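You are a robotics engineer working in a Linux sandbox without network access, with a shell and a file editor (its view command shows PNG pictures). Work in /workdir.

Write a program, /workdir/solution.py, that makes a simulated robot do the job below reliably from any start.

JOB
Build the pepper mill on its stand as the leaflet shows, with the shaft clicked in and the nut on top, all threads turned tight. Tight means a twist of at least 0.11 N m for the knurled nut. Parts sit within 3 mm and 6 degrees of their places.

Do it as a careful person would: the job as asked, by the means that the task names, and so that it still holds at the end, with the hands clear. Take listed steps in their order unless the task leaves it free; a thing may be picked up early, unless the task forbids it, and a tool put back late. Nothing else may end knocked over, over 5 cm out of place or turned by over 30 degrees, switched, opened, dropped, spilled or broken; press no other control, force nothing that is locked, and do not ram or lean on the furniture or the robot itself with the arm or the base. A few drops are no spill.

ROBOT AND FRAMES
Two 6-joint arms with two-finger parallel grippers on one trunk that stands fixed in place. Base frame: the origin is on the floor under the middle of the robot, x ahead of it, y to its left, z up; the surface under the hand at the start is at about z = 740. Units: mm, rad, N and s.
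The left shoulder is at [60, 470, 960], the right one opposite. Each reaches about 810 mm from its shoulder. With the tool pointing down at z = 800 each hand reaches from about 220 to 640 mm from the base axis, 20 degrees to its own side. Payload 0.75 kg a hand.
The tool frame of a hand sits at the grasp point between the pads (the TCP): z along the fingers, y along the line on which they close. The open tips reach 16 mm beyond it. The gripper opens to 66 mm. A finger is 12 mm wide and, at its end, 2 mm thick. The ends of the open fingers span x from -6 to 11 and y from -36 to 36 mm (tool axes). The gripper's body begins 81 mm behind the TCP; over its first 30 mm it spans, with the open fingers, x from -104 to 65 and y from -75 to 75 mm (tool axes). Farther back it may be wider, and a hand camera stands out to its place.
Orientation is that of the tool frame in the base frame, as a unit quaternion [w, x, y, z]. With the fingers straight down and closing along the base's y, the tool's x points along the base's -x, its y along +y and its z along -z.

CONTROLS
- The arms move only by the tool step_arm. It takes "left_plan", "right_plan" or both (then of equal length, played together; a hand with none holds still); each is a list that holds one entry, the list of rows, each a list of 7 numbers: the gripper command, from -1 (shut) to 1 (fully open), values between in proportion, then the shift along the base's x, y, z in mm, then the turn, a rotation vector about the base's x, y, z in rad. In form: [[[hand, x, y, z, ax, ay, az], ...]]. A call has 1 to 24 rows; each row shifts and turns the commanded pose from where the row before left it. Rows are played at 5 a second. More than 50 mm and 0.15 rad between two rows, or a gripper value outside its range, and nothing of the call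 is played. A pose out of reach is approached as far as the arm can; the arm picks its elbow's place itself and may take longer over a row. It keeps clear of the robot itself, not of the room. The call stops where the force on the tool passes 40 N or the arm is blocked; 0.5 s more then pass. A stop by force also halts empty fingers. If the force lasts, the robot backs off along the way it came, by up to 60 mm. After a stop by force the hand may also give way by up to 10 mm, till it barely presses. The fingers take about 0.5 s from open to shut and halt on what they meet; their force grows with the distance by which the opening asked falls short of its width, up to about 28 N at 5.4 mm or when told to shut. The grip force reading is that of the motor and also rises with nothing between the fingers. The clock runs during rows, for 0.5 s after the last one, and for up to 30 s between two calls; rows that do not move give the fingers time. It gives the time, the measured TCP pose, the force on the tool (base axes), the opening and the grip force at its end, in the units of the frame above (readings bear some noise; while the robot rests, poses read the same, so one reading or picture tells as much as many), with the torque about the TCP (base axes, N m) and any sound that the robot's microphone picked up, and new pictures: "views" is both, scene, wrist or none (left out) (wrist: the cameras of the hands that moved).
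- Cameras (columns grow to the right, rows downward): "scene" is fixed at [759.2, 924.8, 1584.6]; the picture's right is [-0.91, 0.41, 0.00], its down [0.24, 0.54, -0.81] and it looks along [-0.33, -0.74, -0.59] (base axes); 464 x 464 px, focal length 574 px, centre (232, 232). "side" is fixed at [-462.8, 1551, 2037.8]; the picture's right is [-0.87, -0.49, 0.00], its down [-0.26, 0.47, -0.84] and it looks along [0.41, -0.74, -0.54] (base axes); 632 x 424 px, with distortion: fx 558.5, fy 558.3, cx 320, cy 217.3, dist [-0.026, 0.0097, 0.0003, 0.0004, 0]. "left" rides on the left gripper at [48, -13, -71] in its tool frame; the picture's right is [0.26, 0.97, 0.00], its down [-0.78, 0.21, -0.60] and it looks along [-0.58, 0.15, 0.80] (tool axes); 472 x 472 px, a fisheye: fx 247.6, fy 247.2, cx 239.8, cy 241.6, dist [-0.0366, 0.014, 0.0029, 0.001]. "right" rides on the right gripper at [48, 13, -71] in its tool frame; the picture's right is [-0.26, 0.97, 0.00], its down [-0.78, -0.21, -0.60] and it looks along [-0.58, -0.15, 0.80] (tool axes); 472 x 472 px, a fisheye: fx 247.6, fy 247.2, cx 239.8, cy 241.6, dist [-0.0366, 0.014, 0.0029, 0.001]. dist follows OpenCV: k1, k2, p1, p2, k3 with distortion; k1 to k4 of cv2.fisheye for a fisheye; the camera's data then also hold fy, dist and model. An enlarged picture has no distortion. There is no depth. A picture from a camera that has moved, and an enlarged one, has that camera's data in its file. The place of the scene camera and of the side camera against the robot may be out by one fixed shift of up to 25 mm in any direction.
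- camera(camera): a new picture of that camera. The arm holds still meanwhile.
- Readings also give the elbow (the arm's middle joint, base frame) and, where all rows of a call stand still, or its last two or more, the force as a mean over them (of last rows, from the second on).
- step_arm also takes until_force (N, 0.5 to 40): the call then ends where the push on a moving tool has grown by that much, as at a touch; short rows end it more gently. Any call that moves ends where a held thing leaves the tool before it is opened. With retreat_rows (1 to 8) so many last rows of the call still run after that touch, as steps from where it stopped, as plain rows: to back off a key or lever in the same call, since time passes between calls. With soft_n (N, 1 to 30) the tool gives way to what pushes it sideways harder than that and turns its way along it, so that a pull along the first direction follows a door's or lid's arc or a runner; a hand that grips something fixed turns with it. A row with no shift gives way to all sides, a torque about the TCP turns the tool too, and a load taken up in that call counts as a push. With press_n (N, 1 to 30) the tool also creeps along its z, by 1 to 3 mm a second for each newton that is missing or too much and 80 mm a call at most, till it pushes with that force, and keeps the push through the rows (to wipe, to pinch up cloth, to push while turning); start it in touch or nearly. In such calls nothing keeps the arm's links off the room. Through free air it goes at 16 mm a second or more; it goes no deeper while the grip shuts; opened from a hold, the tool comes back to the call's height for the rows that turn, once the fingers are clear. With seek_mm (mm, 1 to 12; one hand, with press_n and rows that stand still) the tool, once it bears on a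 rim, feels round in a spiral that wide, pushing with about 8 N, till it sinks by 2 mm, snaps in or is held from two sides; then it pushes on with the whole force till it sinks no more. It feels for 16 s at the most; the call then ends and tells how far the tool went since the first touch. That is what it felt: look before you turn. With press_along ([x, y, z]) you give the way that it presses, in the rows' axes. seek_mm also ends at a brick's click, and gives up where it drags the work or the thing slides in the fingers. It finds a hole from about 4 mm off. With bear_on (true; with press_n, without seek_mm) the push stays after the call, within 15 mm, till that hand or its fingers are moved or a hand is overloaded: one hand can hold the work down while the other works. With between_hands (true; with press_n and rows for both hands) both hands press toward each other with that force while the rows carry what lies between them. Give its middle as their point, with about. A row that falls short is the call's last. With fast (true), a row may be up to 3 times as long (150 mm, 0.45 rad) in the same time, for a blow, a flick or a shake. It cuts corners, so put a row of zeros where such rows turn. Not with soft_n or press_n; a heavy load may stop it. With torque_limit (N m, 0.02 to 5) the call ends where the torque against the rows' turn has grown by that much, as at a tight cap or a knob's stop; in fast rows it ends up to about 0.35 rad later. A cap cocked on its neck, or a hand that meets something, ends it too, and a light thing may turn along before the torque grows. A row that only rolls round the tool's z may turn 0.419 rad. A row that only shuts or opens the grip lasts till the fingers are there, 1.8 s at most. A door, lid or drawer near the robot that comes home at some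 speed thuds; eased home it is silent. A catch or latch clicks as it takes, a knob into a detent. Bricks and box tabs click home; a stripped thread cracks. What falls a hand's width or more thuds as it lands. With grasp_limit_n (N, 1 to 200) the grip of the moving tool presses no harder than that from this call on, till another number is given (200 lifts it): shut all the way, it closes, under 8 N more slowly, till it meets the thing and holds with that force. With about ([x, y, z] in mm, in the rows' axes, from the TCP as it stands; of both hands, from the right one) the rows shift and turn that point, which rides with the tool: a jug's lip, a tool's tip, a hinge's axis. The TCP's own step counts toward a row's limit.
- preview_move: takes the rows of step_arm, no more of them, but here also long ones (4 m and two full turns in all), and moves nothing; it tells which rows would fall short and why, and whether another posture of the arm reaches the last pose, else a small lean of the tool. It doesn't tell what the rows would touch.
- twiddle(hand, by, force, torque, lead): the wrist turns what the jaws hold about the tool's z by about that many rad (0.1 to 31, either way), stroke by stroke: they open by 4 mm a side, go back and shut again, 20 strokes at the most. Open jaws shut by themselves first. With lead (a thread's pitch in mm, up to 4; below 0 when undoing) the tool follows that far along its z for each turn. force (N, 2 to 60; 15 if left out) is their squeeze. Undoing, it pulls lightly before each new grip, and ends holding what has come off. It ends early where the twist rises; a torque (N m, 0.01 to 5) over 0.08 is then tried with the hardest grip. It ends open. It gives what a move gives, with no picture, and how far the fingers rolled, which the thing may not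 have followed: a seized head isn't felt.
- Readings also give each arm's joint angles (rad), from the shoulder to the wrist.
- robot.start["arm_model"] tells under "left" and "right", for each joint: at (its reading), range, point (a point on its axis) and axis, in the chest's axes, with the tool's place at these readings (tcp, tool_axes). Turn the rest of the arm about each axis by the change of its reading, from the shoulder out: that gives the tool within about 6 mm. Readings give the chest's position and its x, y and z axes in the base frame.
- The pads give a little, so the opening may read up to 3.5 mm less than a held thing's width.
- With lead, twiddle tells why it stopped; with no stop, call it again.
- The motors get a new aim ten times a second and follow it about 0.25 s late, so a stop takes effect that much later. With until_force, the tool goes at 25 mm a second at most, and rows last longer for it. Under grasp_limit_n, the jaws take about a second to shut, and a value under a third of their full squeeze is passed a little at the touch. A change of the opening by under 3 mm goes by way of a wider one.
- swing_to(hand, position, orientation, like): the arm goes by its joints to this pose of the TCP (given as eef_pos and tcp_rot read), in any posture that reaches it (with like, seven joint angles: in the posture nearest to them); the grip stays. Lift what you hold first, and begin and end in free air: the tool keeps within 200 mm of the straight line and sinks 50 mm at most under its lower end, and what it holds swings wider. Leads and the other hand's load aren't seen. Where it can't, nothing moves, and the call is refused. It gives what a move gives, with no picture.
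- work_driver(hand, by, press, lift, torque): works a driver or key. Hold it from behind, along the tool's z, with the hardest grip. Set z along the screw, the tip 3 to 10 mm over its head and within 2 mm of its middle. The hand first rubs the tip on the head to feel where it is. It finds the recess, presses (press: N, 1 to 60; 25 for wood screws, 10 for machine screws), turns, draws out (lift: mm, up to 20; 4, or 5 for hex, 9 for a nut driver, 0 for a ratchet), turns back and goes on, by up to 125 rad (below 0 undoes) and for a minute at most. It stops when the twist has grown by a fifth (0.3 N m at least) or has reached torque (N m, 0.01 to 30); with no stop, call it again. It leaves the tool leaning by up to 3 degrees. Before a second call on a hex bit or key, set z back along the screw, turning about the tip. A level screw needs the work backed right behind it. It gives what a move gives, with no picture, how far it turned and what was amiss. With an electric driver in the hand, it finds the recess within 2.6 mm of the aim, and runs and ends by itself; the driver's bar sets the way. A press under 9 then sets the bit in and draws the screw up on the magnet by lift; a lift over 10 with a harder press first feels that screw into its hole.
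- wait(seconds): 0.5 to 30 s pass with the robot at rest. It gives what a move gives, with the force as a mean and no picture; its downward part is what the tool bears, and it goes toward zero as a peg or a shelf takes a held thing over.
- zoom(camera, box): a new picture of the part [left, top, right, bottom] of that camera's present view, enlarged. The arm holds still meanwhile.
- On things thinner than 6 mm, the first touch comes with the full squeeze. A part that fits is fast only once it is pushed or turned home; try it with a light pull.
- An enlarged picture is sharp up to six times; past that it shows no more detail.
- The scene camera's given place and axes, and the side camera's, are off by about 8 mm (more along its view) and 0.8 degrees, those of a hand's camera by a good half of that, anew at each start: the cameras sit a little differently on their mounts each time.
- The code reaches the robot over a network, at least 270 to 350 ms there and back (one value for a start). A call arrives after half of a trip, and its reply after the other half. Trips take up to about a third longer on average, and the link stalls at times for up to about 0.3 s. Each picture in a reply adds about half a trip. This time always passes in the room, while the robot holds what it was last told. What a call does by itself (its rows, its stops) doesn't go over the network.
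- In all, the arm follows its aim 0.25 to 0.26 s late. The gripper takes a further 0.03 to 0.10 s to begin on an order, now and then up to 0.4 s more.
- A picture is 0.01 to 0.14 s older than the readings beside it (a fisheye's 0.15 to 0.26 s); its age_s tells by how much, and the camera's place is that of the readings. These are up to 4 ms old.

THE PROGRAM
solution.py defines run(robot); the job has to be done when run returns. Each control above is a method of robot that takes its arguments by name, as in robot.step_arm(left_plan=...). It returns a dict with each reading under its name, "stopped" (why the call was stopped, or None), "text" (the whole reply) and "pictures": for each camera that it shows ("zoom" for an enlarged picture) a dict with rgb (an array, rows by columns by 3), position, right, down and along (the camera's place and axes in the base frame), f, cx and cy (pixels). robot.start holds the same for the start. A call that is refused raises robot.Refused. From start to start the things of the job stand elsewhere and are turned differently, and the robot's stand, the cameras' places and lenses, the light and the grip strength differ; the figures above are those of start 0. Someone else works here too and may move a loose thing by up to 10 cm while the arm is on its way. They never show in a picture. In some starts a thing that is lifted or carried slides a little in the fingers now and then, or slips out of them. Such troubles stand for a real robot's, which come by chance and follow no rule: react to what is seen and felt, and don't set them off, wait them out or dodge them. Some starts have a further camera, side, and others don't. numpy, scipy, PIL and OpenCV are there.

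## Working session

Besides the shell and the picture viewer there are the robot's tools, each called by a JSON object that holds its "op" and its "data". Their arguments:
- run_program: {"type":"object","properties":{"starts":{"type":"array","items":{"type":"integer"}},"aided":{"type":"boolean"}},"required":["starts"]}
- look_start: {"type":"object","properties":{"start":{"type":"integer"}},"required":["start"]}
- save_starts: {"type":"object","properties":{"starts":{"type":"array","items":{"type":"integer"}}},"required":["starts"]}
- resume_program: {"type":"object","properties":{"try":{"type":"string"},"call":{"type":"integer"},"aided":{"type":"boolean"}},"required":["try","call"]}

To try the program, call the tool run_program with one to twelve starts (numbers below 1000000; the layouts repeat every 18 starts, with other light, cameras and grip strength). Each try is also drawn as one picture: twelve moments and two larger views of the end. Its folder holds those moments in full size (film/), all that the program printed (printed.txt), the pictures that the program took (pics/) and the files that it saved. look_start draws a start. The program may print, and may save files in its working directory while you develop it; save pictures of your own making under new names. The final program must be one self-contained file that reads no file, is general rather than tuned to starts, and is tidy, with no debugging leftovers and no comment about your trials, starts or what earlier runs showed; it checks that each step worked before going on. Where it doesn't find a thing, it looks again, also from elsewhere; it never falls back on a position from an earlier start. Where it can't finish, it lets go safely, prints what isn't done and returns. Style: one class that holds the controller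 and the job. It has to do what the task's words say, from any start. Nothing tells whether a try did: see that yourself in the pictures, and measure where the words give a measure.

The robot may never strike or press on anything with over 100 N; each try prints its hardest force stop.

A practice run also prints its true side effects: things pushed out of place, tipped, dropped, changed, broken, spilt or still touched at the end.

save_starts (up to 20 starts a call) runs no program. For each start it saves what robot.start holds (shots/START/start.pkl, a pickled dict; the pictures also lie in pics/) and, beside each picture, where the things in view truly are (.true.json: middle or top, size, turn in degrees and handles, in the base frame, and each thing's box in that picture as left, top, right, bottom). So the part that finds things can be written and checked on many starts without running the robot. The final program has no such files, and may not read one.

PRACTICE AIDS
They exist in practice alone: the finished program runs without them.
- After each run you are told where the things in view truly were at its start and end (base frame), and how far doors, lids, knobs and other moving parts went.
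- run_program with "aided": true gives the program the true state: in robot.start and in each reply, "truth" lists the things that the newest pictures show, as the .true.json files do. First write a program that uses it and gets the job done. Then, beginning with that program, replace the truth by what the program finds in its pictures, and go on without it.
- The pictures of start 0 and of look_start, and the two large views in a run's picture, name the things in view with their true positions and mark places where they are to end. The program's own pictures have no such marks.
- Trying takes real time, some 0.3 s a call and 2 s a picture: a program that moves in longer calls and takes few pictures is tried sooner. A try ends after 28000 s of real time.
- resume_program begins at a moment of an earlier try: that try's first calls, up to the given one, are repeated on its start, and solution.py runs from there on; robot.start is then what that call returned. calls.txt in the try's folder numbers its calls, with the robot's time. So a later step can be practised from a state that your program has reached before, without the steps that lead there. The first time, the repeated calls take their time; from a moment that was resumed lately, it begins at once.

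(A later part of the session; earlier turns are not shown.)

```bash
cd /workdir; ls -R runs/002_start13; cat runs/002_start13/printed.txt | sed -e "s/'truth': \[.*\]}\]/TRUTH/" | cut -c1-2600; cat runs/002_start13/calls.txt
```

```text
runs/002_start13:
calls.txt
film
film.png
pics
printed.txt
solution.py

runs/002_start13/film:
00_0s.png
01_0s.png
02_0s.png
03_6s.png
04_6s.png
05_6s.png
06_6s.png
07_6s.png
08_6s.png
09_6s.png
10_6s.png
11_6s.png

runs/002_start13/pics:
000_left.json
000_left.png
000_right.json
000_right.png
000_scene.json
000_scene.png
000_side.json
000_side.png
001_zoom.json
001_zoom.png
002_zoom.json
002_zoom.png
003_zoom.json
003_zoom.png
004_zoom.json
004_zoom.png
005_zoom.json
005_zoom.png
006_zoom.json
006_zoom.png
007_zoom.json
007_zoom.png
008_zoom.json
008_zoom.png
009_right.json
009_right.png
/workdir/runs/002_start13 ['.link', 'solution.py', 'printed.txt', 'pics'] 3.13.15 (main, Aug  5 2026, 12:25:43) [GCC 15.3.0] ['Refused', '__class__', '__delattr__', '__dict__', '__dir__', '__doc__', '__eq__', '__firstlineno__', '__format__', '__ge__', '__getattr__', '__getattribute__', '__getstate__', '__gt__', '__hash__', '__init__', '__init_subclass__', '__le__', '__lt__', '__module__', '__ne__', '__new__', '__reduce__', '__reduce_ex__', '__repr__', '__setattr__', '__sizeof__', '__static_attributes__', '__str__', '__subclasshook__', '__weakref__', '_answer', '_n', 'start']
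dict_keys(['stopped', 'text', 'time_s', 'left_eef_pos', 'left_tcp_rot', 'left_force', 'left_torque', 'left_opening', 'left_grip_force', 'left_joint angles', 'left_elbow', 'right_eef_pos', 'right_tcp_rot', 'right_force', 'right_torque', 'right_opening', 'right_grip_force', 'right_joint angles', 'right_elbow', 'chest position', 'chest axes', 'truth', 'pictures', 'arm_model'])
[{'name': 'mill stand', 'centre': [581.0, -103.0, 751.0], 'size': [140.0, 110.0, 22.0], 'yaw': 107.0, 'tilt': 0, 'foot_top_z': [740.0, 762.0]}, {'name': 'grinding ring', 'centre': [390.0, -404.0, 757.0], 'size': [32.0, 32.0, 14.0], 'yaw': 61.0, 'tilt': 0, 'foot_top_z': [750.0, 764.0]}, {'name': 'mill spring', 'centre': [317.0, -354.0, 751.0], 'size': [12.0, 12.0, 22.0], 'yaw': 63.0, 'tilt': 0, 'foot_top_z': [740.0, 762.0]}, {'name': 'mill foot', 'centre': [365.0, 232.0, 760.0], 'size': [56.0, 56.0, 41.0], 'yaw': -149.0, 'tilt': 0, 'foot_top_z': [740.0, 781.0]}, {'name': 'mill band', 'centre': [316.0, -3.0, 749.0], 'size': [55.0, 55.0, 19.0], 'yaw': -58.0, 'tilt': 0, 'foot_top_z': [740.0, 759.0]}, {'name': 'mill waist', 'centre': [596.0, 297.0, 775.0], 'size': [53.0, 53.0, 50.0], 'yaw': 147.0, 'tilt': 0, 'foot_top_z': [750.0, 800.0]}, {'name': 'mill window', 'centre': [594.0, 178.0, 761.0], 'size': [54.0, 54.0, 29.0], 'yaw': 27.0, 'tilt': 17, 'foot_top_z': [736.0, 786.0]}, {'name': 'mill shoulder', 'centre': [352.0, -156.0, 755.0], 'size': [56.0, 56.0, 30.0], 'yaw': -10.0, 'tilt': 0, 'foot_top_z': [740.0, 770.0]}, {'name': 'guide bush', 'centre': [325.0, -539.0, 748.0], 'size': [39.0, 39.0, 16.0], 'yaw': 75.0, 'tilt': 0, 'foot_top_z': [740.0, 756.0]}, {'name': 'drive plate', 'centre': [341.0, -235.0, 746.0], 'size': [26.0, 26.0, 12.0], 'yaw': 147.0, 'tilt': 0, 'foot_top_z': [740.0, 752.0]}, {'name': 'mill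 head', 'centre': [469.0, 225.0, 773.0], 'size': [56.0, 56.0, 46.0], 'yaw': -170.0, 'tilt': 0, 'foot_top_z': [750.0, 795.0]}, {'name': 'mill shaft', 'centre': [592.0, -531.0, 850.0], 'size': [52.0, 52.0, 220.0], 'yaw': -102.0, 'tilt': 0, 'foot_top_z': [740.0, 960.0]}, {'name': 'knurled nut', 'centre': [587.0, -378.0, 749.0], 'size': [22.0, 22.0, 18.0], 'yaw': 161.0, 'tilt': 180, 'foot_top_z': [740.0, 758.0]}, {'name': 'mill works board', 'centre': [455.0, -460.0, 751.0], 'size': [300.0, 180.0, 22.0], 'yaw': -90.0, 'tilt': 0, 'foot_top_z': [740.0, 762.0]}, {'name': 'mill body board', 'centre': [494.0, 202.0, 745.0], 'size': [300.0, 180.0, 10.0], 'yaw': -100.0, 'tilt': 0, 'foot_top_z': [740.0, 750.0]}]
{'stopped': None, 'text': '2.38 times; it has an f, cx and cy of its own', '2.38 times; it has an f, cx and cy of its own': '', TRUTH}
{'zoom': {'position': array([ 143.1, -860.8, 1387.9]), 'right': array([ 0.9017, -0.4324,  0.    ]), 'down': array([-0.2699, -0.5629, -0.7812]), 'along': array([ 0.3378,  0.7044, -0.6243]), 'f': 978.4, 'cx': -88.0, 'cy': 361.7, 'age_s': 0.05, 'rgb': (464, 464, 3)}}
{'zoom': {'position': array([ 307.2, -206.9, 1098. ]), 'right': array([ 0.2537,  0.9673, -0.0074]), 'down': array([ 0.7775, -0.1994,  0.5964]), 'along': array([ 0.5754, -0.1571, -0.8027]), 'f': 583.8, 'cx': 235.1, 'cy': 240.5, 'age_s': 0.177, 'rgb': (472, 472, 3)}}
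{'stopped': None, 'text': 'taken', 'taken': '', TRUTH}
{'stopped': None, 'text': 'right hand would fall short: row 2 (row 2: the arm is stretched; short by 213.0 mm and 0.0 rad; no clear posture reaches the last pose from here)', 'right hand would fall short': 'row 2 (row 2: the arm is stretched; short by 213.0 mm and 0.0 rad; no clear posture reaches the last pose from here)', TRUTH, 'pictures': {}}
{'stopped': None, 'text': "time_s: 5.9\nleft_eef_pos: [282.2, 66.6, 1069.3]\nleft_tcp_rot: [-0.004, -0.001, 1.0, 0.005]\nleft_force: [1.7, -3.7, 2.1]\nleft_torque: [0.1, 0.01, 0.02]\nleft_opening: 65.9\nleft_grip_force: 0.1\nleft_joint angles: [1.066, 0.386, 0.0, 1.005, 0.003, 1.765, 1.066]\nleft_elbow: [140.9, 323.0, 1214.9]\nright_eef_pos: [372.3, -220.7, 1029.3]\nright_tcp_rot: [0.001, -0.001, 1.0, -0.001]\nright_force: [-9.2, -6.5, -4.9]\nright_torque: [0.17, -0.17, -0.03]\nright_opening: 65.9\nright_grip_force: 0.0\nright_joint angles: [0.675, 0.138, 0.0, 1.499, -0.002, 1.506, 0.672]\nright_elbow: [137.9, -407.0, 1249.1]\nright joints allow a turn about the tool's z of: [2.269, -3.665]\nchest position: [0.2, -0.1, 959.9]\nchest axes: [[1.0, 0.0, 0.0], [0.0, 1.0, 0.0], [0.0, 0.0, 1.0]]", 'time_s': 5.9, 'left_eef_pos': [282.2, 66.6, 1069.3], 'left_tcp_rot': [-0.004, -0.001, 1.0, 0.005], 'left_force': [1.7, -3.7, 2.1], 'left_torque': [0.1, 0.01, 0.02], 'left_opening': 65.9, 'left_grip_force': 0.1, 'left_joint angles': [1.066, 0.386, 0.0, 1.005, 0.003, 1.765, 1.066], 'left_elbow': [140.9, 323.0, 1214.9], 'right_eef_pos': [372.3, -220.7, 1029.3], 'right_tcp_rot': [0.001, -0.001, 1.0, -0.001], 'right_force': [-9.2, -6.5, -4.9], 'right_torque': [0.17, -0.17, -0.03], 'right_opening': 65.9, 'right_grip_force': 0.0, 'right_joint angles': [0.675, 0.138, 0.0, 1.499, -0.002, 1.506,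 0.672], 'right_elbow': [137.9, -407.0, 1249.1], "right joints allow a turn about the tool's z of": [2.269, -3.665], 'chest position': [0.2, -0.1, 959.9], 'chest axes': [[1.0, 0.0, 0.0], [0.0, 1.0, 0.0], [0.0, 0.0, 1.0]], TRUTH, 'pictures': {}}
1 0.2 s zoom
2 0.7 s zoom
3 1.2 s zoom
4 1.7 s zoom
5 2.2 s zoom
6 2.7 s zoom
7 3.1 s zoom
8 3.6 s zoom
9 4.2 s camera
10 4.7 s preview_move
11 5.9 s step_arm
```

View /workdir/runs/002_start13/pics/001_zoom.png

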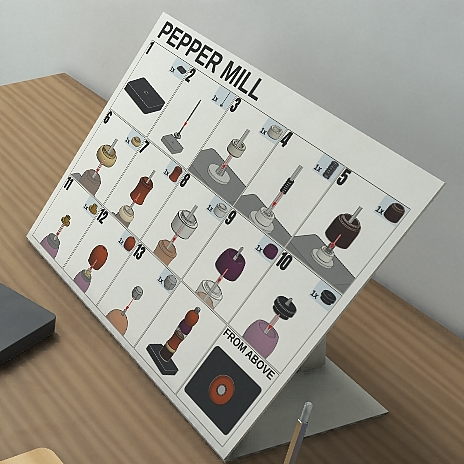

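```bash
cd /workdir; python3 -c "
from PIL import Image
im=Image.new('RGB',(464*3,464*2))
for i in range(6):
    im.paste(Image.open(f'runs/002_start13/pics/00{i+2}_zoom.png'),((i%3)*464,(i//3)*464))
im.save(f'v/a.png')
"
```

```text
(no output)
```

View /workdir/v/a.png

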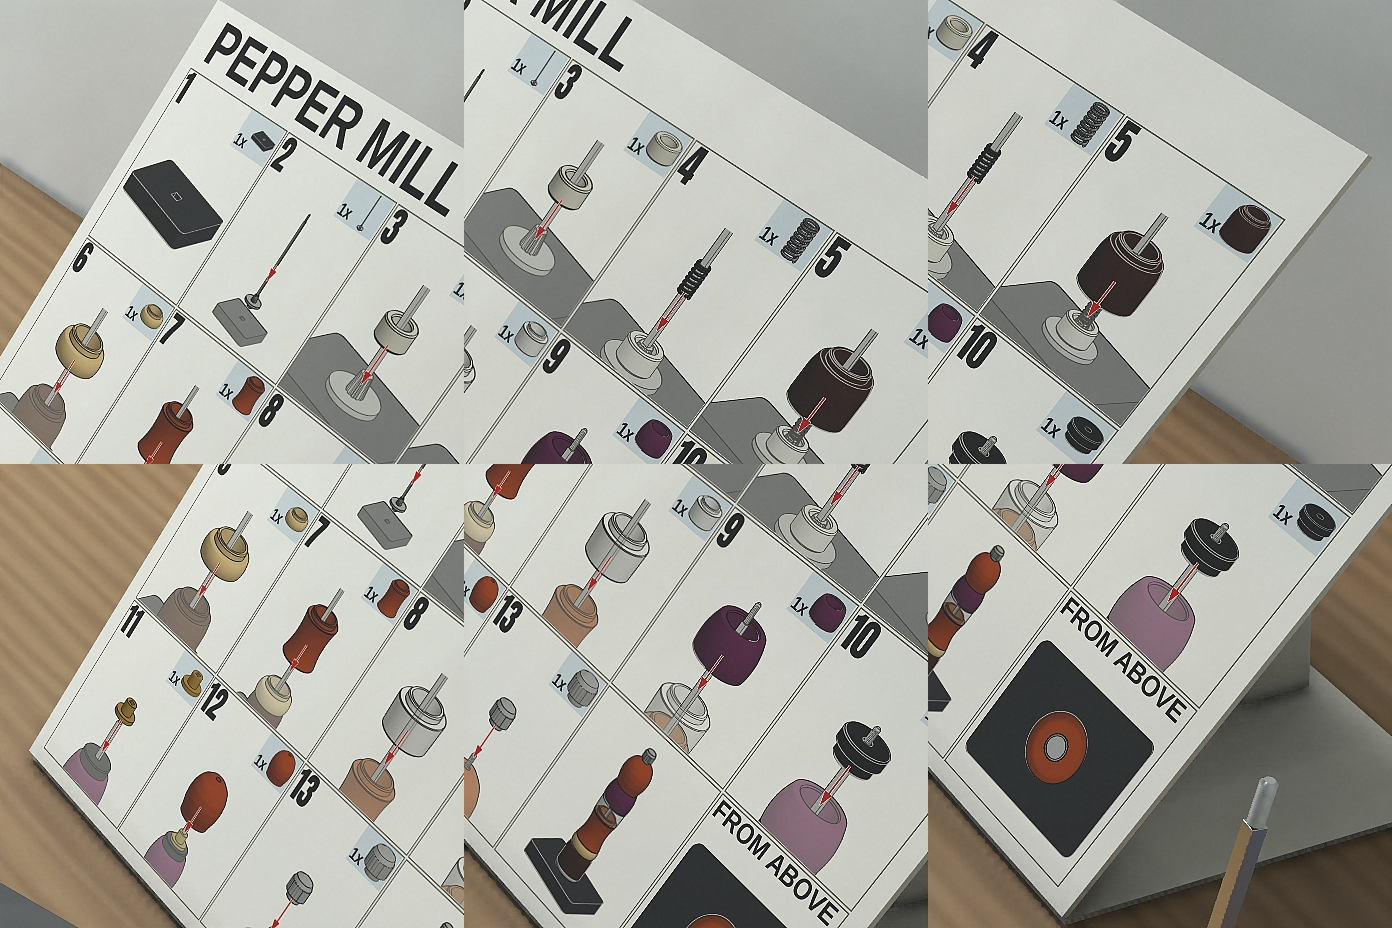

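```bash
mkdir -p /workdir/dev; cd /workdir; cat > dev/base.py <<'EOF'
import numpy as np, pickle, time
from scipy.spatial.transform import Rotation as Rot
def q2R(q): return Rot.from_quat([q[1],q[2],q[3],q[0]]).as_matrix()
def R2q(R):
    q=Rot.from_matrix(R).as_quat(); return [float(q[3]),float(q[0]),float(q[1]),float(q[2])]
def rv(v): return Rot.from_rotvec(v).as_matrix()
def logR(R): return Rot.from_matrix(R).as_rotvec()
DOWN=np.diag([-1.,1,-1])
def tool(az,tilt=0,roll=0):
    "fingers lean toward azimuth az (deg) by tilt; roll about z"
    return rv([0,0,np.radians(az)])@rv([0,-np.radians(tilt),0])@DOWN@rv([0,0,np.radians(roll)])
CAM={'left':np.array([48,-13,-71.]),'right':np.array([48,13,-71.])}
class Dev:
    def __init__(s,robot):
        s.r=robot; s.last=robot.start; s.log=[]
        s.cp={h:np.array(robot.start[h+'_eef_pos']) for h in ('left','right')}
        s.cR={h:q2R(robot.start[h+'_tcp_rot']) for h in ('left','right')}
        s.g={'left':1,'right':1}
    def p(s,h): return np.array(s.last[h+'_eef_pos'])
    def R(s,h): return q2R(s.last[h+'_tcp_rot'])
    def show(s,h,tag=''):
        l=s.last
        print(tag,h,'t',l['time_s'],'p',l[h+'_eef_pos'],'dp',np.round(s.p(h)-s.cp[h],1),'dR',np.round(np.degrees(logR(s.R(h)@s.cR[h].T)),1),'F',l[h+'_force'],'o',l[h+'_opening'],l[h+'_grip_force'],l['stopped'] or '',l.get('sound',''))
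    def go(s,h,p=None,R=None,g=None,step=40,hold=0,**kw):
        p=s.cp[h] if p is None else np.array(p,float); R=s.cR[h] if R is None else R
        if g is not None: s.g[h]=g
        d=p-s.cp[h]; w=logR(R@s.cR[h].T)
        n=int(max(1,np.ceil(np.linalg.norm(d)/step),np.ceil(np.linalg.norm(w)/0.14)))
        rows=[[s.g[h],*map(float,d/n),*map(float,w/n)]]*n+[[s.g[h],0,0,0,0,0,0]]*hold
        for i in range(0,len(rows),24):
            s.last=s.r.step_arm(**{h+'_plan':[rows[i:i+24]]},**kw)
            if s.last['stopped']: break
        s.cp[h]=p; s.cR[h]=R
        s.show(h,'go')
        return s.last
    def swing(s,h,p,R,**kw):
        s.last=s.r.swing_to(hand=h,position=list(map(float,p)),orientation=R2q(R),**kw)
        s.cp[h]=np.array(p,float); s.cR[h]=R
        s.show(h,'swing')
    def pic(s,c,box=None,tag=''):
        r=s.r.camera(camera=c) if box is None else s.r.zoom(camera=c,box=[int(round(b)) for b in box])
        p=r['pictures'][c if box is None else 'zoom']
        s.log.append(dict(cam=c,box=box,tag=tag,pic=p,read={k:v for k,v in s.last.items() if k not in('pictures','text')},truth=r.get('truth')))
        return p
    def save(s,name='log.pkl'): pickle.dump(s.log,open(name,'wb'))
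def project(pic,X):
    X=np.asarray(X,float)-pic['position']
    x,y,z=X@pic['right'],X@pic['down'],X@pic['along']
    if pic.get('model')=='fisheye':
        r=np.hypot(x,y)+1e-9; th=np.arctan2(r,z); k=pic['dist']
        td=th*(1+k[0]*th**2+k[1]*th**4+k[2]*th**6+k[3]*th**8)
        return np.stack([pic['f']*td*x/r+pic['cx'],pic['fy']*td*y/r+pic['cy']],-1)
    return np.stack([pic['f']*x/z+pic['cx'],pic.get('fy',pic['f'])*y/z+pic['cy']],-1)
EOF
cat > dev/sheet.py <<'EOF'
import sys,glob
from PIL import Image,ImageDraw
def sheet(files,out,cols=3,size=None):
    ims=[Image.open(f).convert('RGB') if isinstance(f,str) else Image.fromarray(f) for f in files]
    w=size or max(i.width for i in ims); 
    im=Image.new('RGB',(w*cols,w*((len(ims)+cols-1)//cols)))
    for k,i in enumerate(ims):
        sc=w/max(i.size); i=i.resize((int(i.width*sc),int(i.height*sc)),Image.LANCZOS)
        if isinstance(files[k],str): ImageDraw.Draw(i).text((3,3),files[k].split('/')[-1],fill=(255,255,0))
        im.paste(i,((k%cols)*w,(k//cols)*w))
    im.save(out)
if __name__=='__main__':
    cols=int(sys.argv[1]); size=int(sys.argv[2])
    sheet(sys.argv[3:],'/workdir/v/a.png',cols,size or None)
EOF
cat > solution.py <<'EOF'
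import sys; sys.path.insert(0,'/workdir/dev')
from base import *
def run(robot):
    d=Dev(robot)
    T={t['name']:t for t in robot.start['truth']}
    d.go('left',[300,300,1050])
    # leaflet
    d.go('right',[520,-170,1020],tool(0,20))
    d.pic('right')
    d.pic('right',[60,60,420,420])
    # gripper from the side, by scene camera and by other hand
    d.go('right',[420,-150,950],tool(0,0))
    d.swing('left',[420,150,1000],tool(-90,54))
    d.pic('left'); d.pic('left',[140,120,340,320])
    d.go('right',None,tool(90,0))
    d.pic('left'); d.pic('left',[140,120,340,320])
    d.go('right',None,tool(-90,0),g=-1)
    d.pic('left'); d.pic('left',[140,120,340,320])
    d.pic('right')
    d.save()
EOF
```

```text
(no output)
```

{"op": "run_program", "data": {"starts": [9], "aided": true}}

```text
start 9: the program ran to its end; ended at 21 s after 15 calls; force stops 0; side effects: none; picture: runs/003_start9/film.png
truly, at the start (base frame, mm): mill stand middle [356.0, -65.0, 751.0], turned -178.0 degrees; grinding ring middle [317.0, -310.0, 747.0], turned 126.0 degrees; mill spring middle [427.0, -538.0, 751.0], turned 179.0 degrees; mill foot middle [501.0, 439.0, 760.0], turned -165.0 degrees; mill band middle [306.0, 141.0, 749.0], turned 5.0 degrees; mill waist middle [389.0, 98.0, 772.0], turned 144.0 degrees; mill window middle [594.0, 165.0, 754.0], turned 160.0 degrees; mill shoulder middle [589.0, 299.0, 755.0], turned 78.0 degrees; guide bush middle [563.0, -151.0, 748.0], turned -64.0 degrees; drive plate middle [465.0, -201.0, 756.0], turned 174.0 degrees; mill head middle [593.0, 56.0, 763.0], turned -134.0 degrees; mill shaft middle [587.0, -365.0, 850.0], turned -128.0 degrees; knurled nut middle [392.0, 30.0, 749.0], turned -152.0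 degrees; mill body board middle [455.0, 260.0, 745.0], turned -90.0 degrees; mill works board middle [430.0, -347.0, 751.0], turned -92.0 degrees
truly, at the end (base frame, mm): mill stand middle [356.0, -65.0, 751.0], turned -178.0 degrees; grinding ring middle [317.0, -310.0, 747.0], turned 126.0 degrees; mill spring middle [427.0, -538.0, 751.0], turned 179.0 degrees; mill foot middle [501.0, 439.0, 760.0], turned -165.0 degrees; mill band middle [306.0, 141.0, 749.0], turned 5.0 degrees; mill waist middle [389.0, 98.0, 772.0], turned 144.0 degrees; mill window middle [594.0, 165.0, 754.0], turned 160.0 degrees; mill shoulder middle [589.0, 299.0, 755.0], turned 78.0 degrees; guide bush middle [563.0, -151.0, 748.0], turned -64.0 degrees; drive plate middle [465.0, -201.0, 756.0], turned 174.0 degrees; mill head middle [593.0, 56.0, 763.0], turned -134.0 degrees; mill shaft middle [587.0, -365.0, 850.0], turned -128.0 degrees; knurled nut middle [392.0, 30.0, 749.0], turned -152.0 degrees; mill body board middle [455.0, 260.0, 745.0], turned -90.0 degrees; mill works board middle [430.0, -347.0, 751.0], turned -92.0 degrees; pepper mill leaflet middle [805.0, -120.0, 873.0], turned -85.0 degrees
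go left t 1.5 p [303.3, 295.3, 1050.1] dp [ 3.3 -4.7  0.1] dR [0. 0. 0.] F [5.8, -5.4, 2.6] o 66.0 0.1  
go right t 3.3 p [515.5, -170.9, 1020.4] dp [-4.5 -0.9  0.4] dR [0.3 0.9 0.5] F [-11.3, -8.5, -3.7] o 66.0 0.0  
go right t 5.9 p [425.1, -150.5, 945.9] dp [ 5.1 -0.5 -4.1] dR [-0.3  0.1  0.2] F [6.3, 6.6, 0.3] o 66.0 0.0  
swing left t 8.6 p [415.4, 151.1, 992.9] dp [-4.6  1.1 -7.1] dR [ 1.   1.3 -0.5] F [-8.3, 4.2, 0.2] o 66.0 0.0  
go right t 12.8 p [417.7, -151.3, 945.9] dp [-2.3 -1.3 -4.1] dR [-0.6  2.2 -0.5] F [-6.4, -6.1, -3.7] o 66.0 0.1  
go right t 19.2 p [417.9, -151.5, 941.9] dp [-2.1 -1.5 -8.1] dR [-1.9  0.5  0.2] F [-3.6, -4.3, -4.5] o 0.0 21.3
```

```bash
cd /workdir; ls runs/003_start9/pics | grep png; python3 dev/sheet.py 3 0 $(ls runs/003_start9/pics/*.png | grep -v 000_)
```

```text
000_left.png
000_right.png
000_scene.png
000_side.png
003_right.png
004_zoom.png
008_left.png
009_zoom.png
012_left.png
013_zoom.png
016_left.png
017_zoom.png
018_right.png
```

View /workdir/v/a.png

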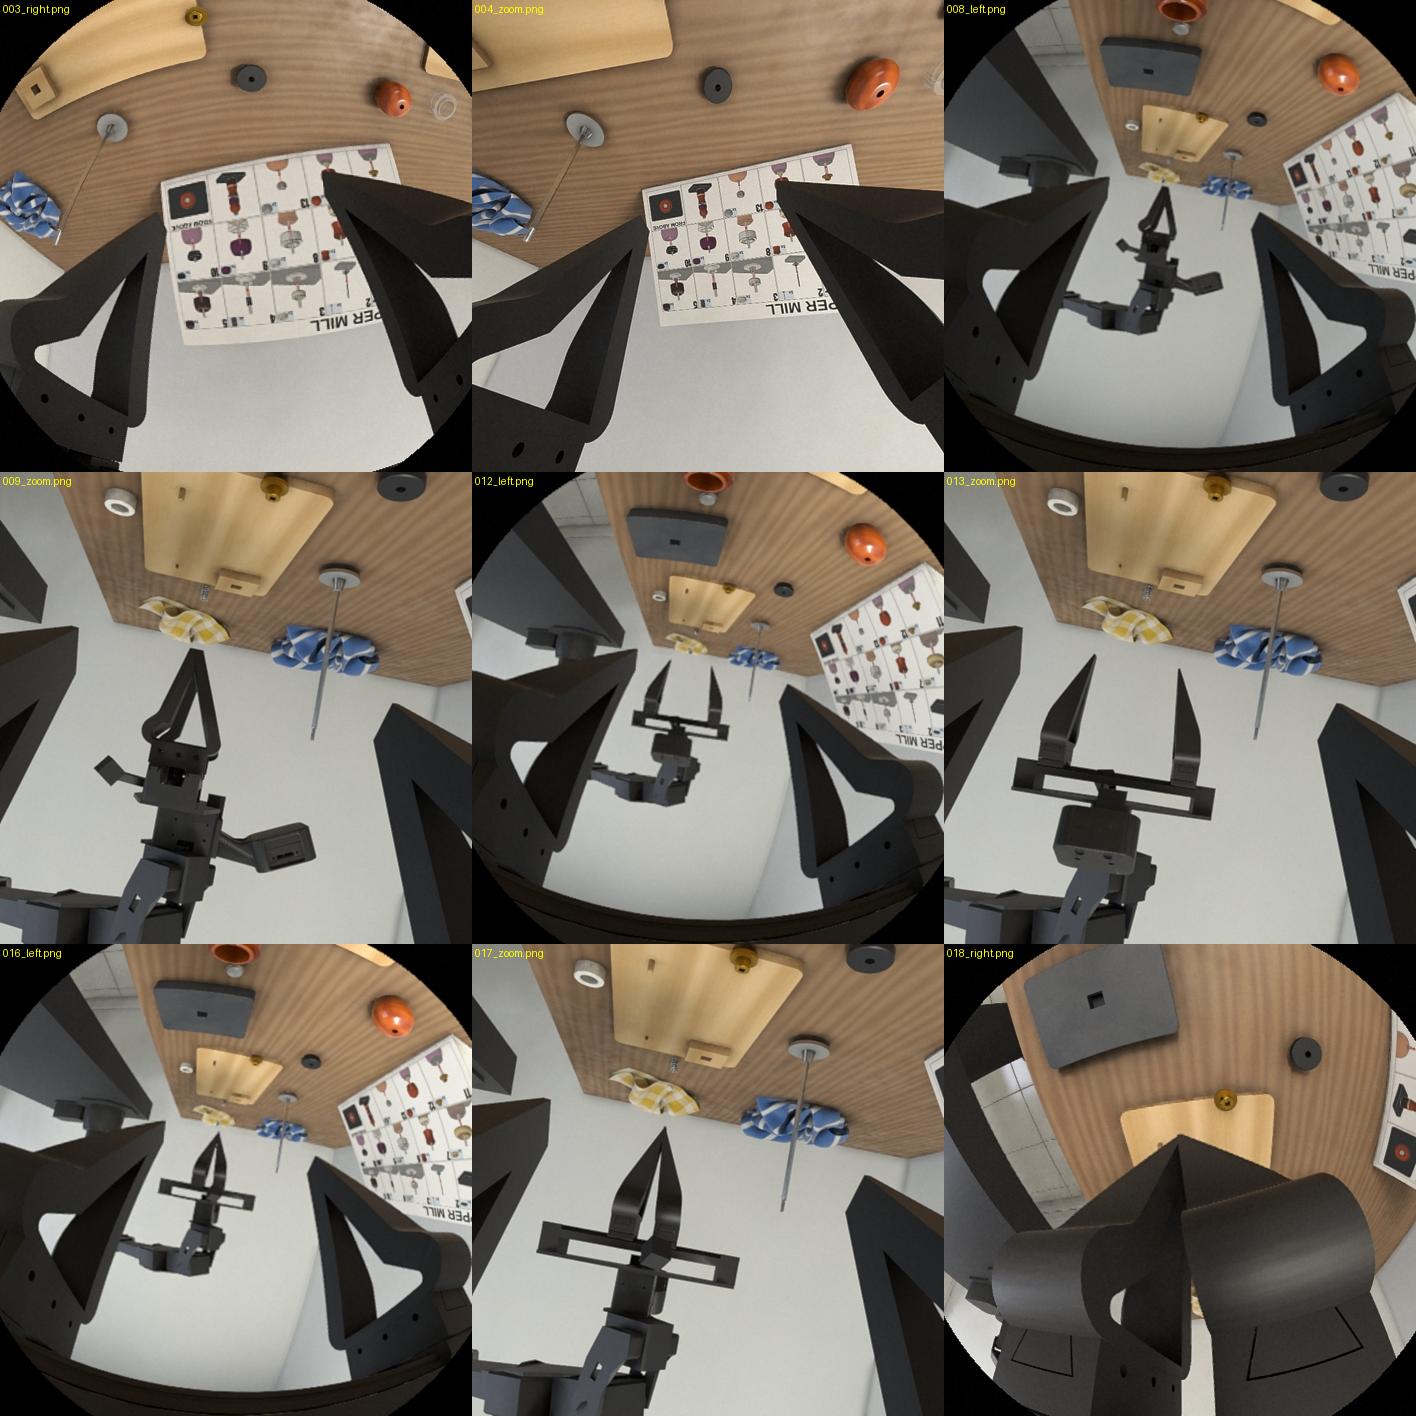

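```bash
cd /workdir; cat > dev/ov.py <<'EOF'
import sys; sys.path.insert(0,'/workdir/dev')
from base import *
from sheet import sheet
import cv2
L=pickle.load(open(sys.argv[1],'rb'))
out=[]
for i in map(int,sys.argv[2:]):
    e=L[i]; im=cv2.resize(e['pic']['rgb'],None,fx=1.5,fy=1.5)
    for t in e['truth']:
        if 'board' in t['name'] or 'leaflet' in t['name']: continue
        c=np.array(t['centre']); a=np.linspace(0,2*np.pi,40)
        for z in t['foot_top_z']:
            r=t['size'][0]/2 if t['name']!='mill stand' else 5
            P=np.stack([c[0]+r*np.cos(a),c[1]+r*np.sin(a),0*a+z],1)
            uv=project(e['pic'],P)*1.5
            cv2.polylines(im,[np.round(uv*8).astype(np.int32)],True,(0,255,0),1,cv2.LINE_AA,3)
    out.append(im)
sheet(out,'/workdir/v/a.png',2)
EOF
python3 dev/ov.py runs/003_start9/log.pkl 0 2 3 8
```

```text
(no output)
```

View /workdir/v/a.png

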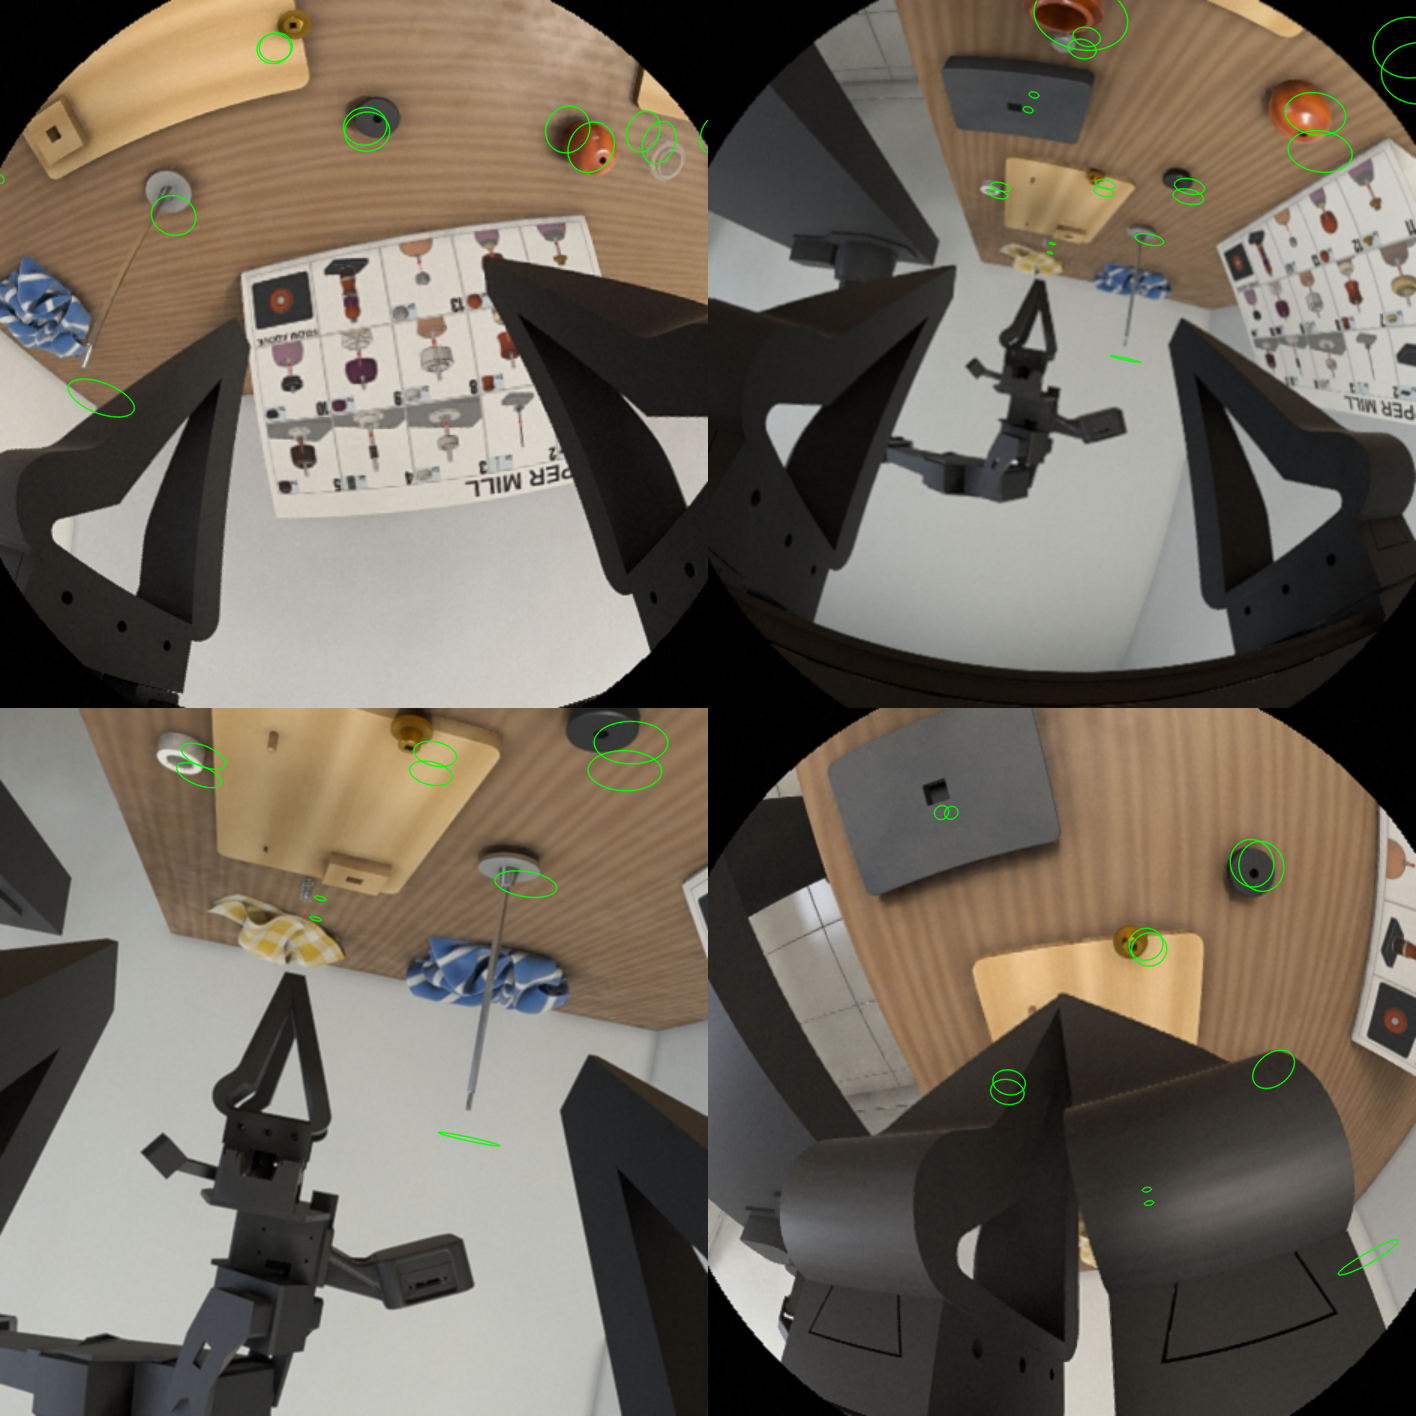

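```bash
cd /workdir; cat >> dev/base.py <<'EOF'
def campic(d,h):
    "nominal camera for current reading"
    p0=d.r.start['pictures'][h]; R0=q2R(d.r.start[h+'_tcp_rot']); M=d.R(h)@R0.T
    p=dict(p0); p['position']=d.p(h)+d.R(h)@CAM[h]
    for k in('right','down','along'): p[k]=M@p0[k]
    return p
def zoom_at(d,h,X,half,tag=''):
    u=project(campic(d,h),X); u=np.clip(u,half,472-half)
    return d.pic(h,[u[0]-half,u[1]-half,u[0]+half,u[1]+half],tag)
EOF
cat > solution.py <<'EOF'
import sys; sys.path.insert(0,'/workdir/dev')
from base import *
def run(robot):
    d=Dev(robot)
    T={t['name']:np.array(t['centre']) for t in robot.start['truth']}
    d.go('right',[300,-400,1050])
    # left parts from low and from high
    d.go('left',[420,200,900],tool(0,20)); d.go('left',[430,200,825])
    for n in ['mill head','mill window','mill shoulder']: zoom_at(d,'left',T[n],55,n)
    d.go('left',[430,200,900]); d.go('left',[560,180,900],tool(0,20))
    for n in ['mill head','mill window','mill shoulder']: zoom_at(d,'left',T[n],60,n)
    d.go('left',[450,330,900],tool(60,20)); d.go('left',[450,330,825]); zoom_at(d,'left',T['mill foot'],65,'foot')
    d.go('left',[490,400,880]); zoom_at(d,'left',T['mill foot'],65,'foot')
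    d.go('left',[350,260,900],tool(-90,20)); d.go('left',[350,260,825])
    for n in ['mill band','mill waist','knurled nut']: zoom_at(d,'left',T[n],55,n)
    d.go('left',[350,260,900]); d.go('left',[370,90,880])
    for n in ['mill band','mill waist','knurled nut','mill stand']: zoom_at(d,'left',T[n],55,n)
    d.go('left',[300,300,1000],tool(0,0))
    d.go('right',[400,-280,1000]); d.go('right',[420,-260,820],tool(0,15))
    for n in ['guide bush','drive plate']: zoom_at(d,'right',T[n],45,n)
    zoom_at(d,'right',T['mill shaft']-[0,0,95],45,'shaft')
    d.go('right',[480,-200,820],tool(0,15))
    for n in ['guide bush','drive plate']: zoom_at(d,'right',T[n],45,n)
    d.go('right',[340,-300,820],tool(0,0)); zoom_at(d,'right',T['grinding ring'],50,'ring')
    d.go('right',[380,-480,810],tool(-45,0)); zoom_at(d,'right',T['mill spring'],40,'spring')
    d.go('right',[380,-480,900]);d.go('right',[490,-365,900],tool(0,50)); 
    for z in(-95,0,100): zoom_at(d,'right',T['mill shaft']+[0,0,z],45,'shaft')
    d.save()
EOF
```

```text
(no output)
```

{"op": "run_program", "data": {"starts": [9], "aided": true}}

```text
start 9: the program ran to its end; ended at 50 s after 45 calls; force stops 0; side effects: none; picture: runs/004_start9/film.png
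truly, at the start (base frame, mm): mill stand middle [356.0, -65.0, 751.0], turned -178.0 degrees; grinding ring middle [317.0, -310.0, 747.0], turned 126.0 degrees; mill spring middle [427.0, -538.0, 751.0], turned 179.0 degrees; mill foot middle [501.0, 439.0, 760.0], turned -165.0 degrees; mill band middle [306.0, 141.0, 749.0], turned 5.0 degrees; mill waist middle [389.0, 98.0, 772.0], turned 144.0 degrees; mill window middle [594.0, 165.0, 754.0], turned 160.0 degrees; mill shoulder middle [589.0, 299.0, 755.0], turned 78.0 degrees; guide bush middle [563.0, -151.0, 748.0], turned -64.0 degrees; drive plate middle [465.0, -201.0, 756.0], turned 174.0 degrees; mill head middle [593.0, 56.0, 763.0], turned -134.0 degrees; mill shaft middle [587.0, -365.0, 850.0], turned -128.0 degrees; knurled nut middle [392.0, 30.0, 749.0], turned -152.0 degrees; mill body board middle [455.0, 260.0, 745.0], turned -90.0 degrees; mill works board middle [430.0, -347.0, 751.0], turned -92.0 degrees
truly, at the end (base frame, mm): mill stand middle [356.0, -65.0, 751.0], turned -178.0 degrees; grinding ring middle [317.0, -310.0, 747.0], turned 126.0 degrees; mill spring middle [427.0, -538.0, 751.0], turned 179.0 degrees; mill foot middle [501.0, 439.0, 760.0], turned -165.0 degrees; mill band middle [306.0, 141.0, 749.0], turned 5.0 degrees; mill waist middle [389.0, 98.0, 772.0], turned 144.0 degrees; mill window middle [594.0, 165.0, 754.0], turned 160.0 degrees; mill shoulder middle [589.0, 299.0, 755.0], turned 78.0 degrees; guide bush middle [563.0, -151.0, 748.0], turned -64.0 degrees; drive plate middle [465.0, -201.0, 756.0], turned 174.0 degrees; mill head middle [593.0, 56.0, 763.0], turned -134.0 degrees; mill shaft middle [587.0, -365.0, 850.0], turned -128.0 degrees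; knurled nut middle [392.0, 30.0, 749.0], turned -152.0 degrees; mill works board middle [430.0, -347.0, 751.0], turned -92.0 degrees; mill body board middle [455.0, 260.0, 745.0], turned -90.0 degrees; pepper mill leaflet middle [805.0, -120.0, 873.0], turned -85.0 degrees
go right t 2.1 p [302.2, -395.9, 1051.7] dp [2.2 4.1 1.7] dR [0.6 0.3 0.2] F [7.9, 2.6, 2.4] o 66.0 0.0  
go left t 3.8 p [420.2, 200.7, 906.1] dp [0.2 0.7 6.1] dR [-0.6 -0.1 -0.1] F [1.9, -0.6, 4.1] o 66.0 0.1  
go left t 5.0 p [429.8, 199.6, 832.7] dp [-0.2 -0.4  7.7] dR [-0.6 -0.3 -0.3] F [1.2, -1.6, 3.5] o 66.0 0.0  
go left t 7.7 p [426.2, 204.7, 886.6] dp [ -3.8   4.7 -13.4] dR [ 0.8  1.2 -0.3] F [-0.4, 0.6, -5.7] o 66.0 0.0  
go left t 9.4 p [554.2, 182.2, 898.7] dp [-5.8  2.2 -1.3] dR [-0.4  0.1 -0.3] F [-10.2, 7.6, -2.1] o 66.0 0.1  
go left t 13.2 p [447.4, 327.3, 891.6] dp [-2.6 -2.7 -8.4] dR [ 1.2  0.7 -0.8] F [8.2, -5.3, -3.0] o 66.0 0.1  
go left t 14.4 p [447.1, 329.7, 830.3] dp [-2.9 -0.3  5.3] dR [ 0.7 -0.7 -0.4] F [2.5, -1.4, 4.0] o 66.0 0.0  
go left t 16.3 p [482.6, 399.9, 866.8] dp [ -7.4  -0.1 -13.2] dR [ 1.   1.2 -0.5] F [0.2, -0.2, -5.7] o 66.0 0.0  
go left t 21.4 p [347.4, 263.2, 903.4] dp [-2.6  3.2  3.4] dR [-0.1  1.3  0.4] F [-7.1, 3.0, -0.6] o 66.0 0.1  
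go left t 22.6 p [349.3, 261.4, 832.8] dp [-0.7  1.4  7.8] dR [-0.5  1.1 -0.2] F [2.5, -1.0, 4.8] o 66.0 0.0  
go left t 25.3 p [344.7, 263.0, 894.8] dp [-5.3  3.  -5.2] dR [ 0.2  2.9 -0.1] F [0.0, -0.6, -6.2] o 66.0 0.0  
go left t 27.2 p [367.0, 95.2, 882.4] dp [-3.   5.2  2.4] dR [-0.2  1.3 -0.1] F [-7.4, 6.7, -0.6] o 66.0 0.1  
go left t 32.4 p [301.2, 296.4, 998.9] dp [ 1.2 -3.6 -1.1] dR [-0.1  0.1 -0.3] F [6.2, -5.5, 0.5] o 66.0 0.1  
go right t 34.2 p [395.8, -283.1, 1003.8] dp [-4.2 -3.1  3.8] dR [ 0.3  0.2 -0. ] F [-8.4, -4.2, -1.7] o 66.0 0.1  
go right t 36.0 p [418.4, -260.6, 829.5] dp [-1.6 -0.6  9.5] dR [ 0.8 -0.1 -0. ] F [1.6, 0.4, 2.9] o 66.0 0.1  
go right t 38.8 p [475.5, -205.2, 822.8] dp [-4.5 -5.2  2.8] dR [ 0.5 -0.2  0.1] F [-9.1, -6.3, 1.6] o 66.0 0.1  
go right t 41.6 p [336.6, -298.2, 818.0] dp [-3.4  1.8 -2. ] dR [0.1 0.3 0.1] F [6.0, 5.3, -5.5] o 66.0 0.0  
go right t 44.1 p [374.4, -476.9, 816.7] dp [-5.6  3.1  6.7] dR [ 0.  -0.5  0.7] F [-7.3, -0.1, 2.3] o 66.0 0.0  
go right t 46.0 p [374.4, -479.8, 895.8] dp [-5.6  0.2 -4.2] dR [0.2 0.9 0.4] F [-0.3, -0.2, -7.0] o 66.0 0.1  
go right t 48.7 p [490.2, -365.5, 906.2] dp [ 0.2 -0.5  6.2] dR [ 1.  -0.4  0.5] F [1.4, -1.5, 3.0] o 66.0 0.1
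```

```bash
cd /workdir; R=$(ls -d runs/* | tail -1); F=$(ls $R/pics/*.png | grep -v 000_); python3 dev/sheet.py 4 400 $(echo "$F" | head -12); cp v/a.png v/b.png;  python3 dev/sheet.py 4 400 $(echo "$F" | tail -n +13)
```

```text
(no output)
```

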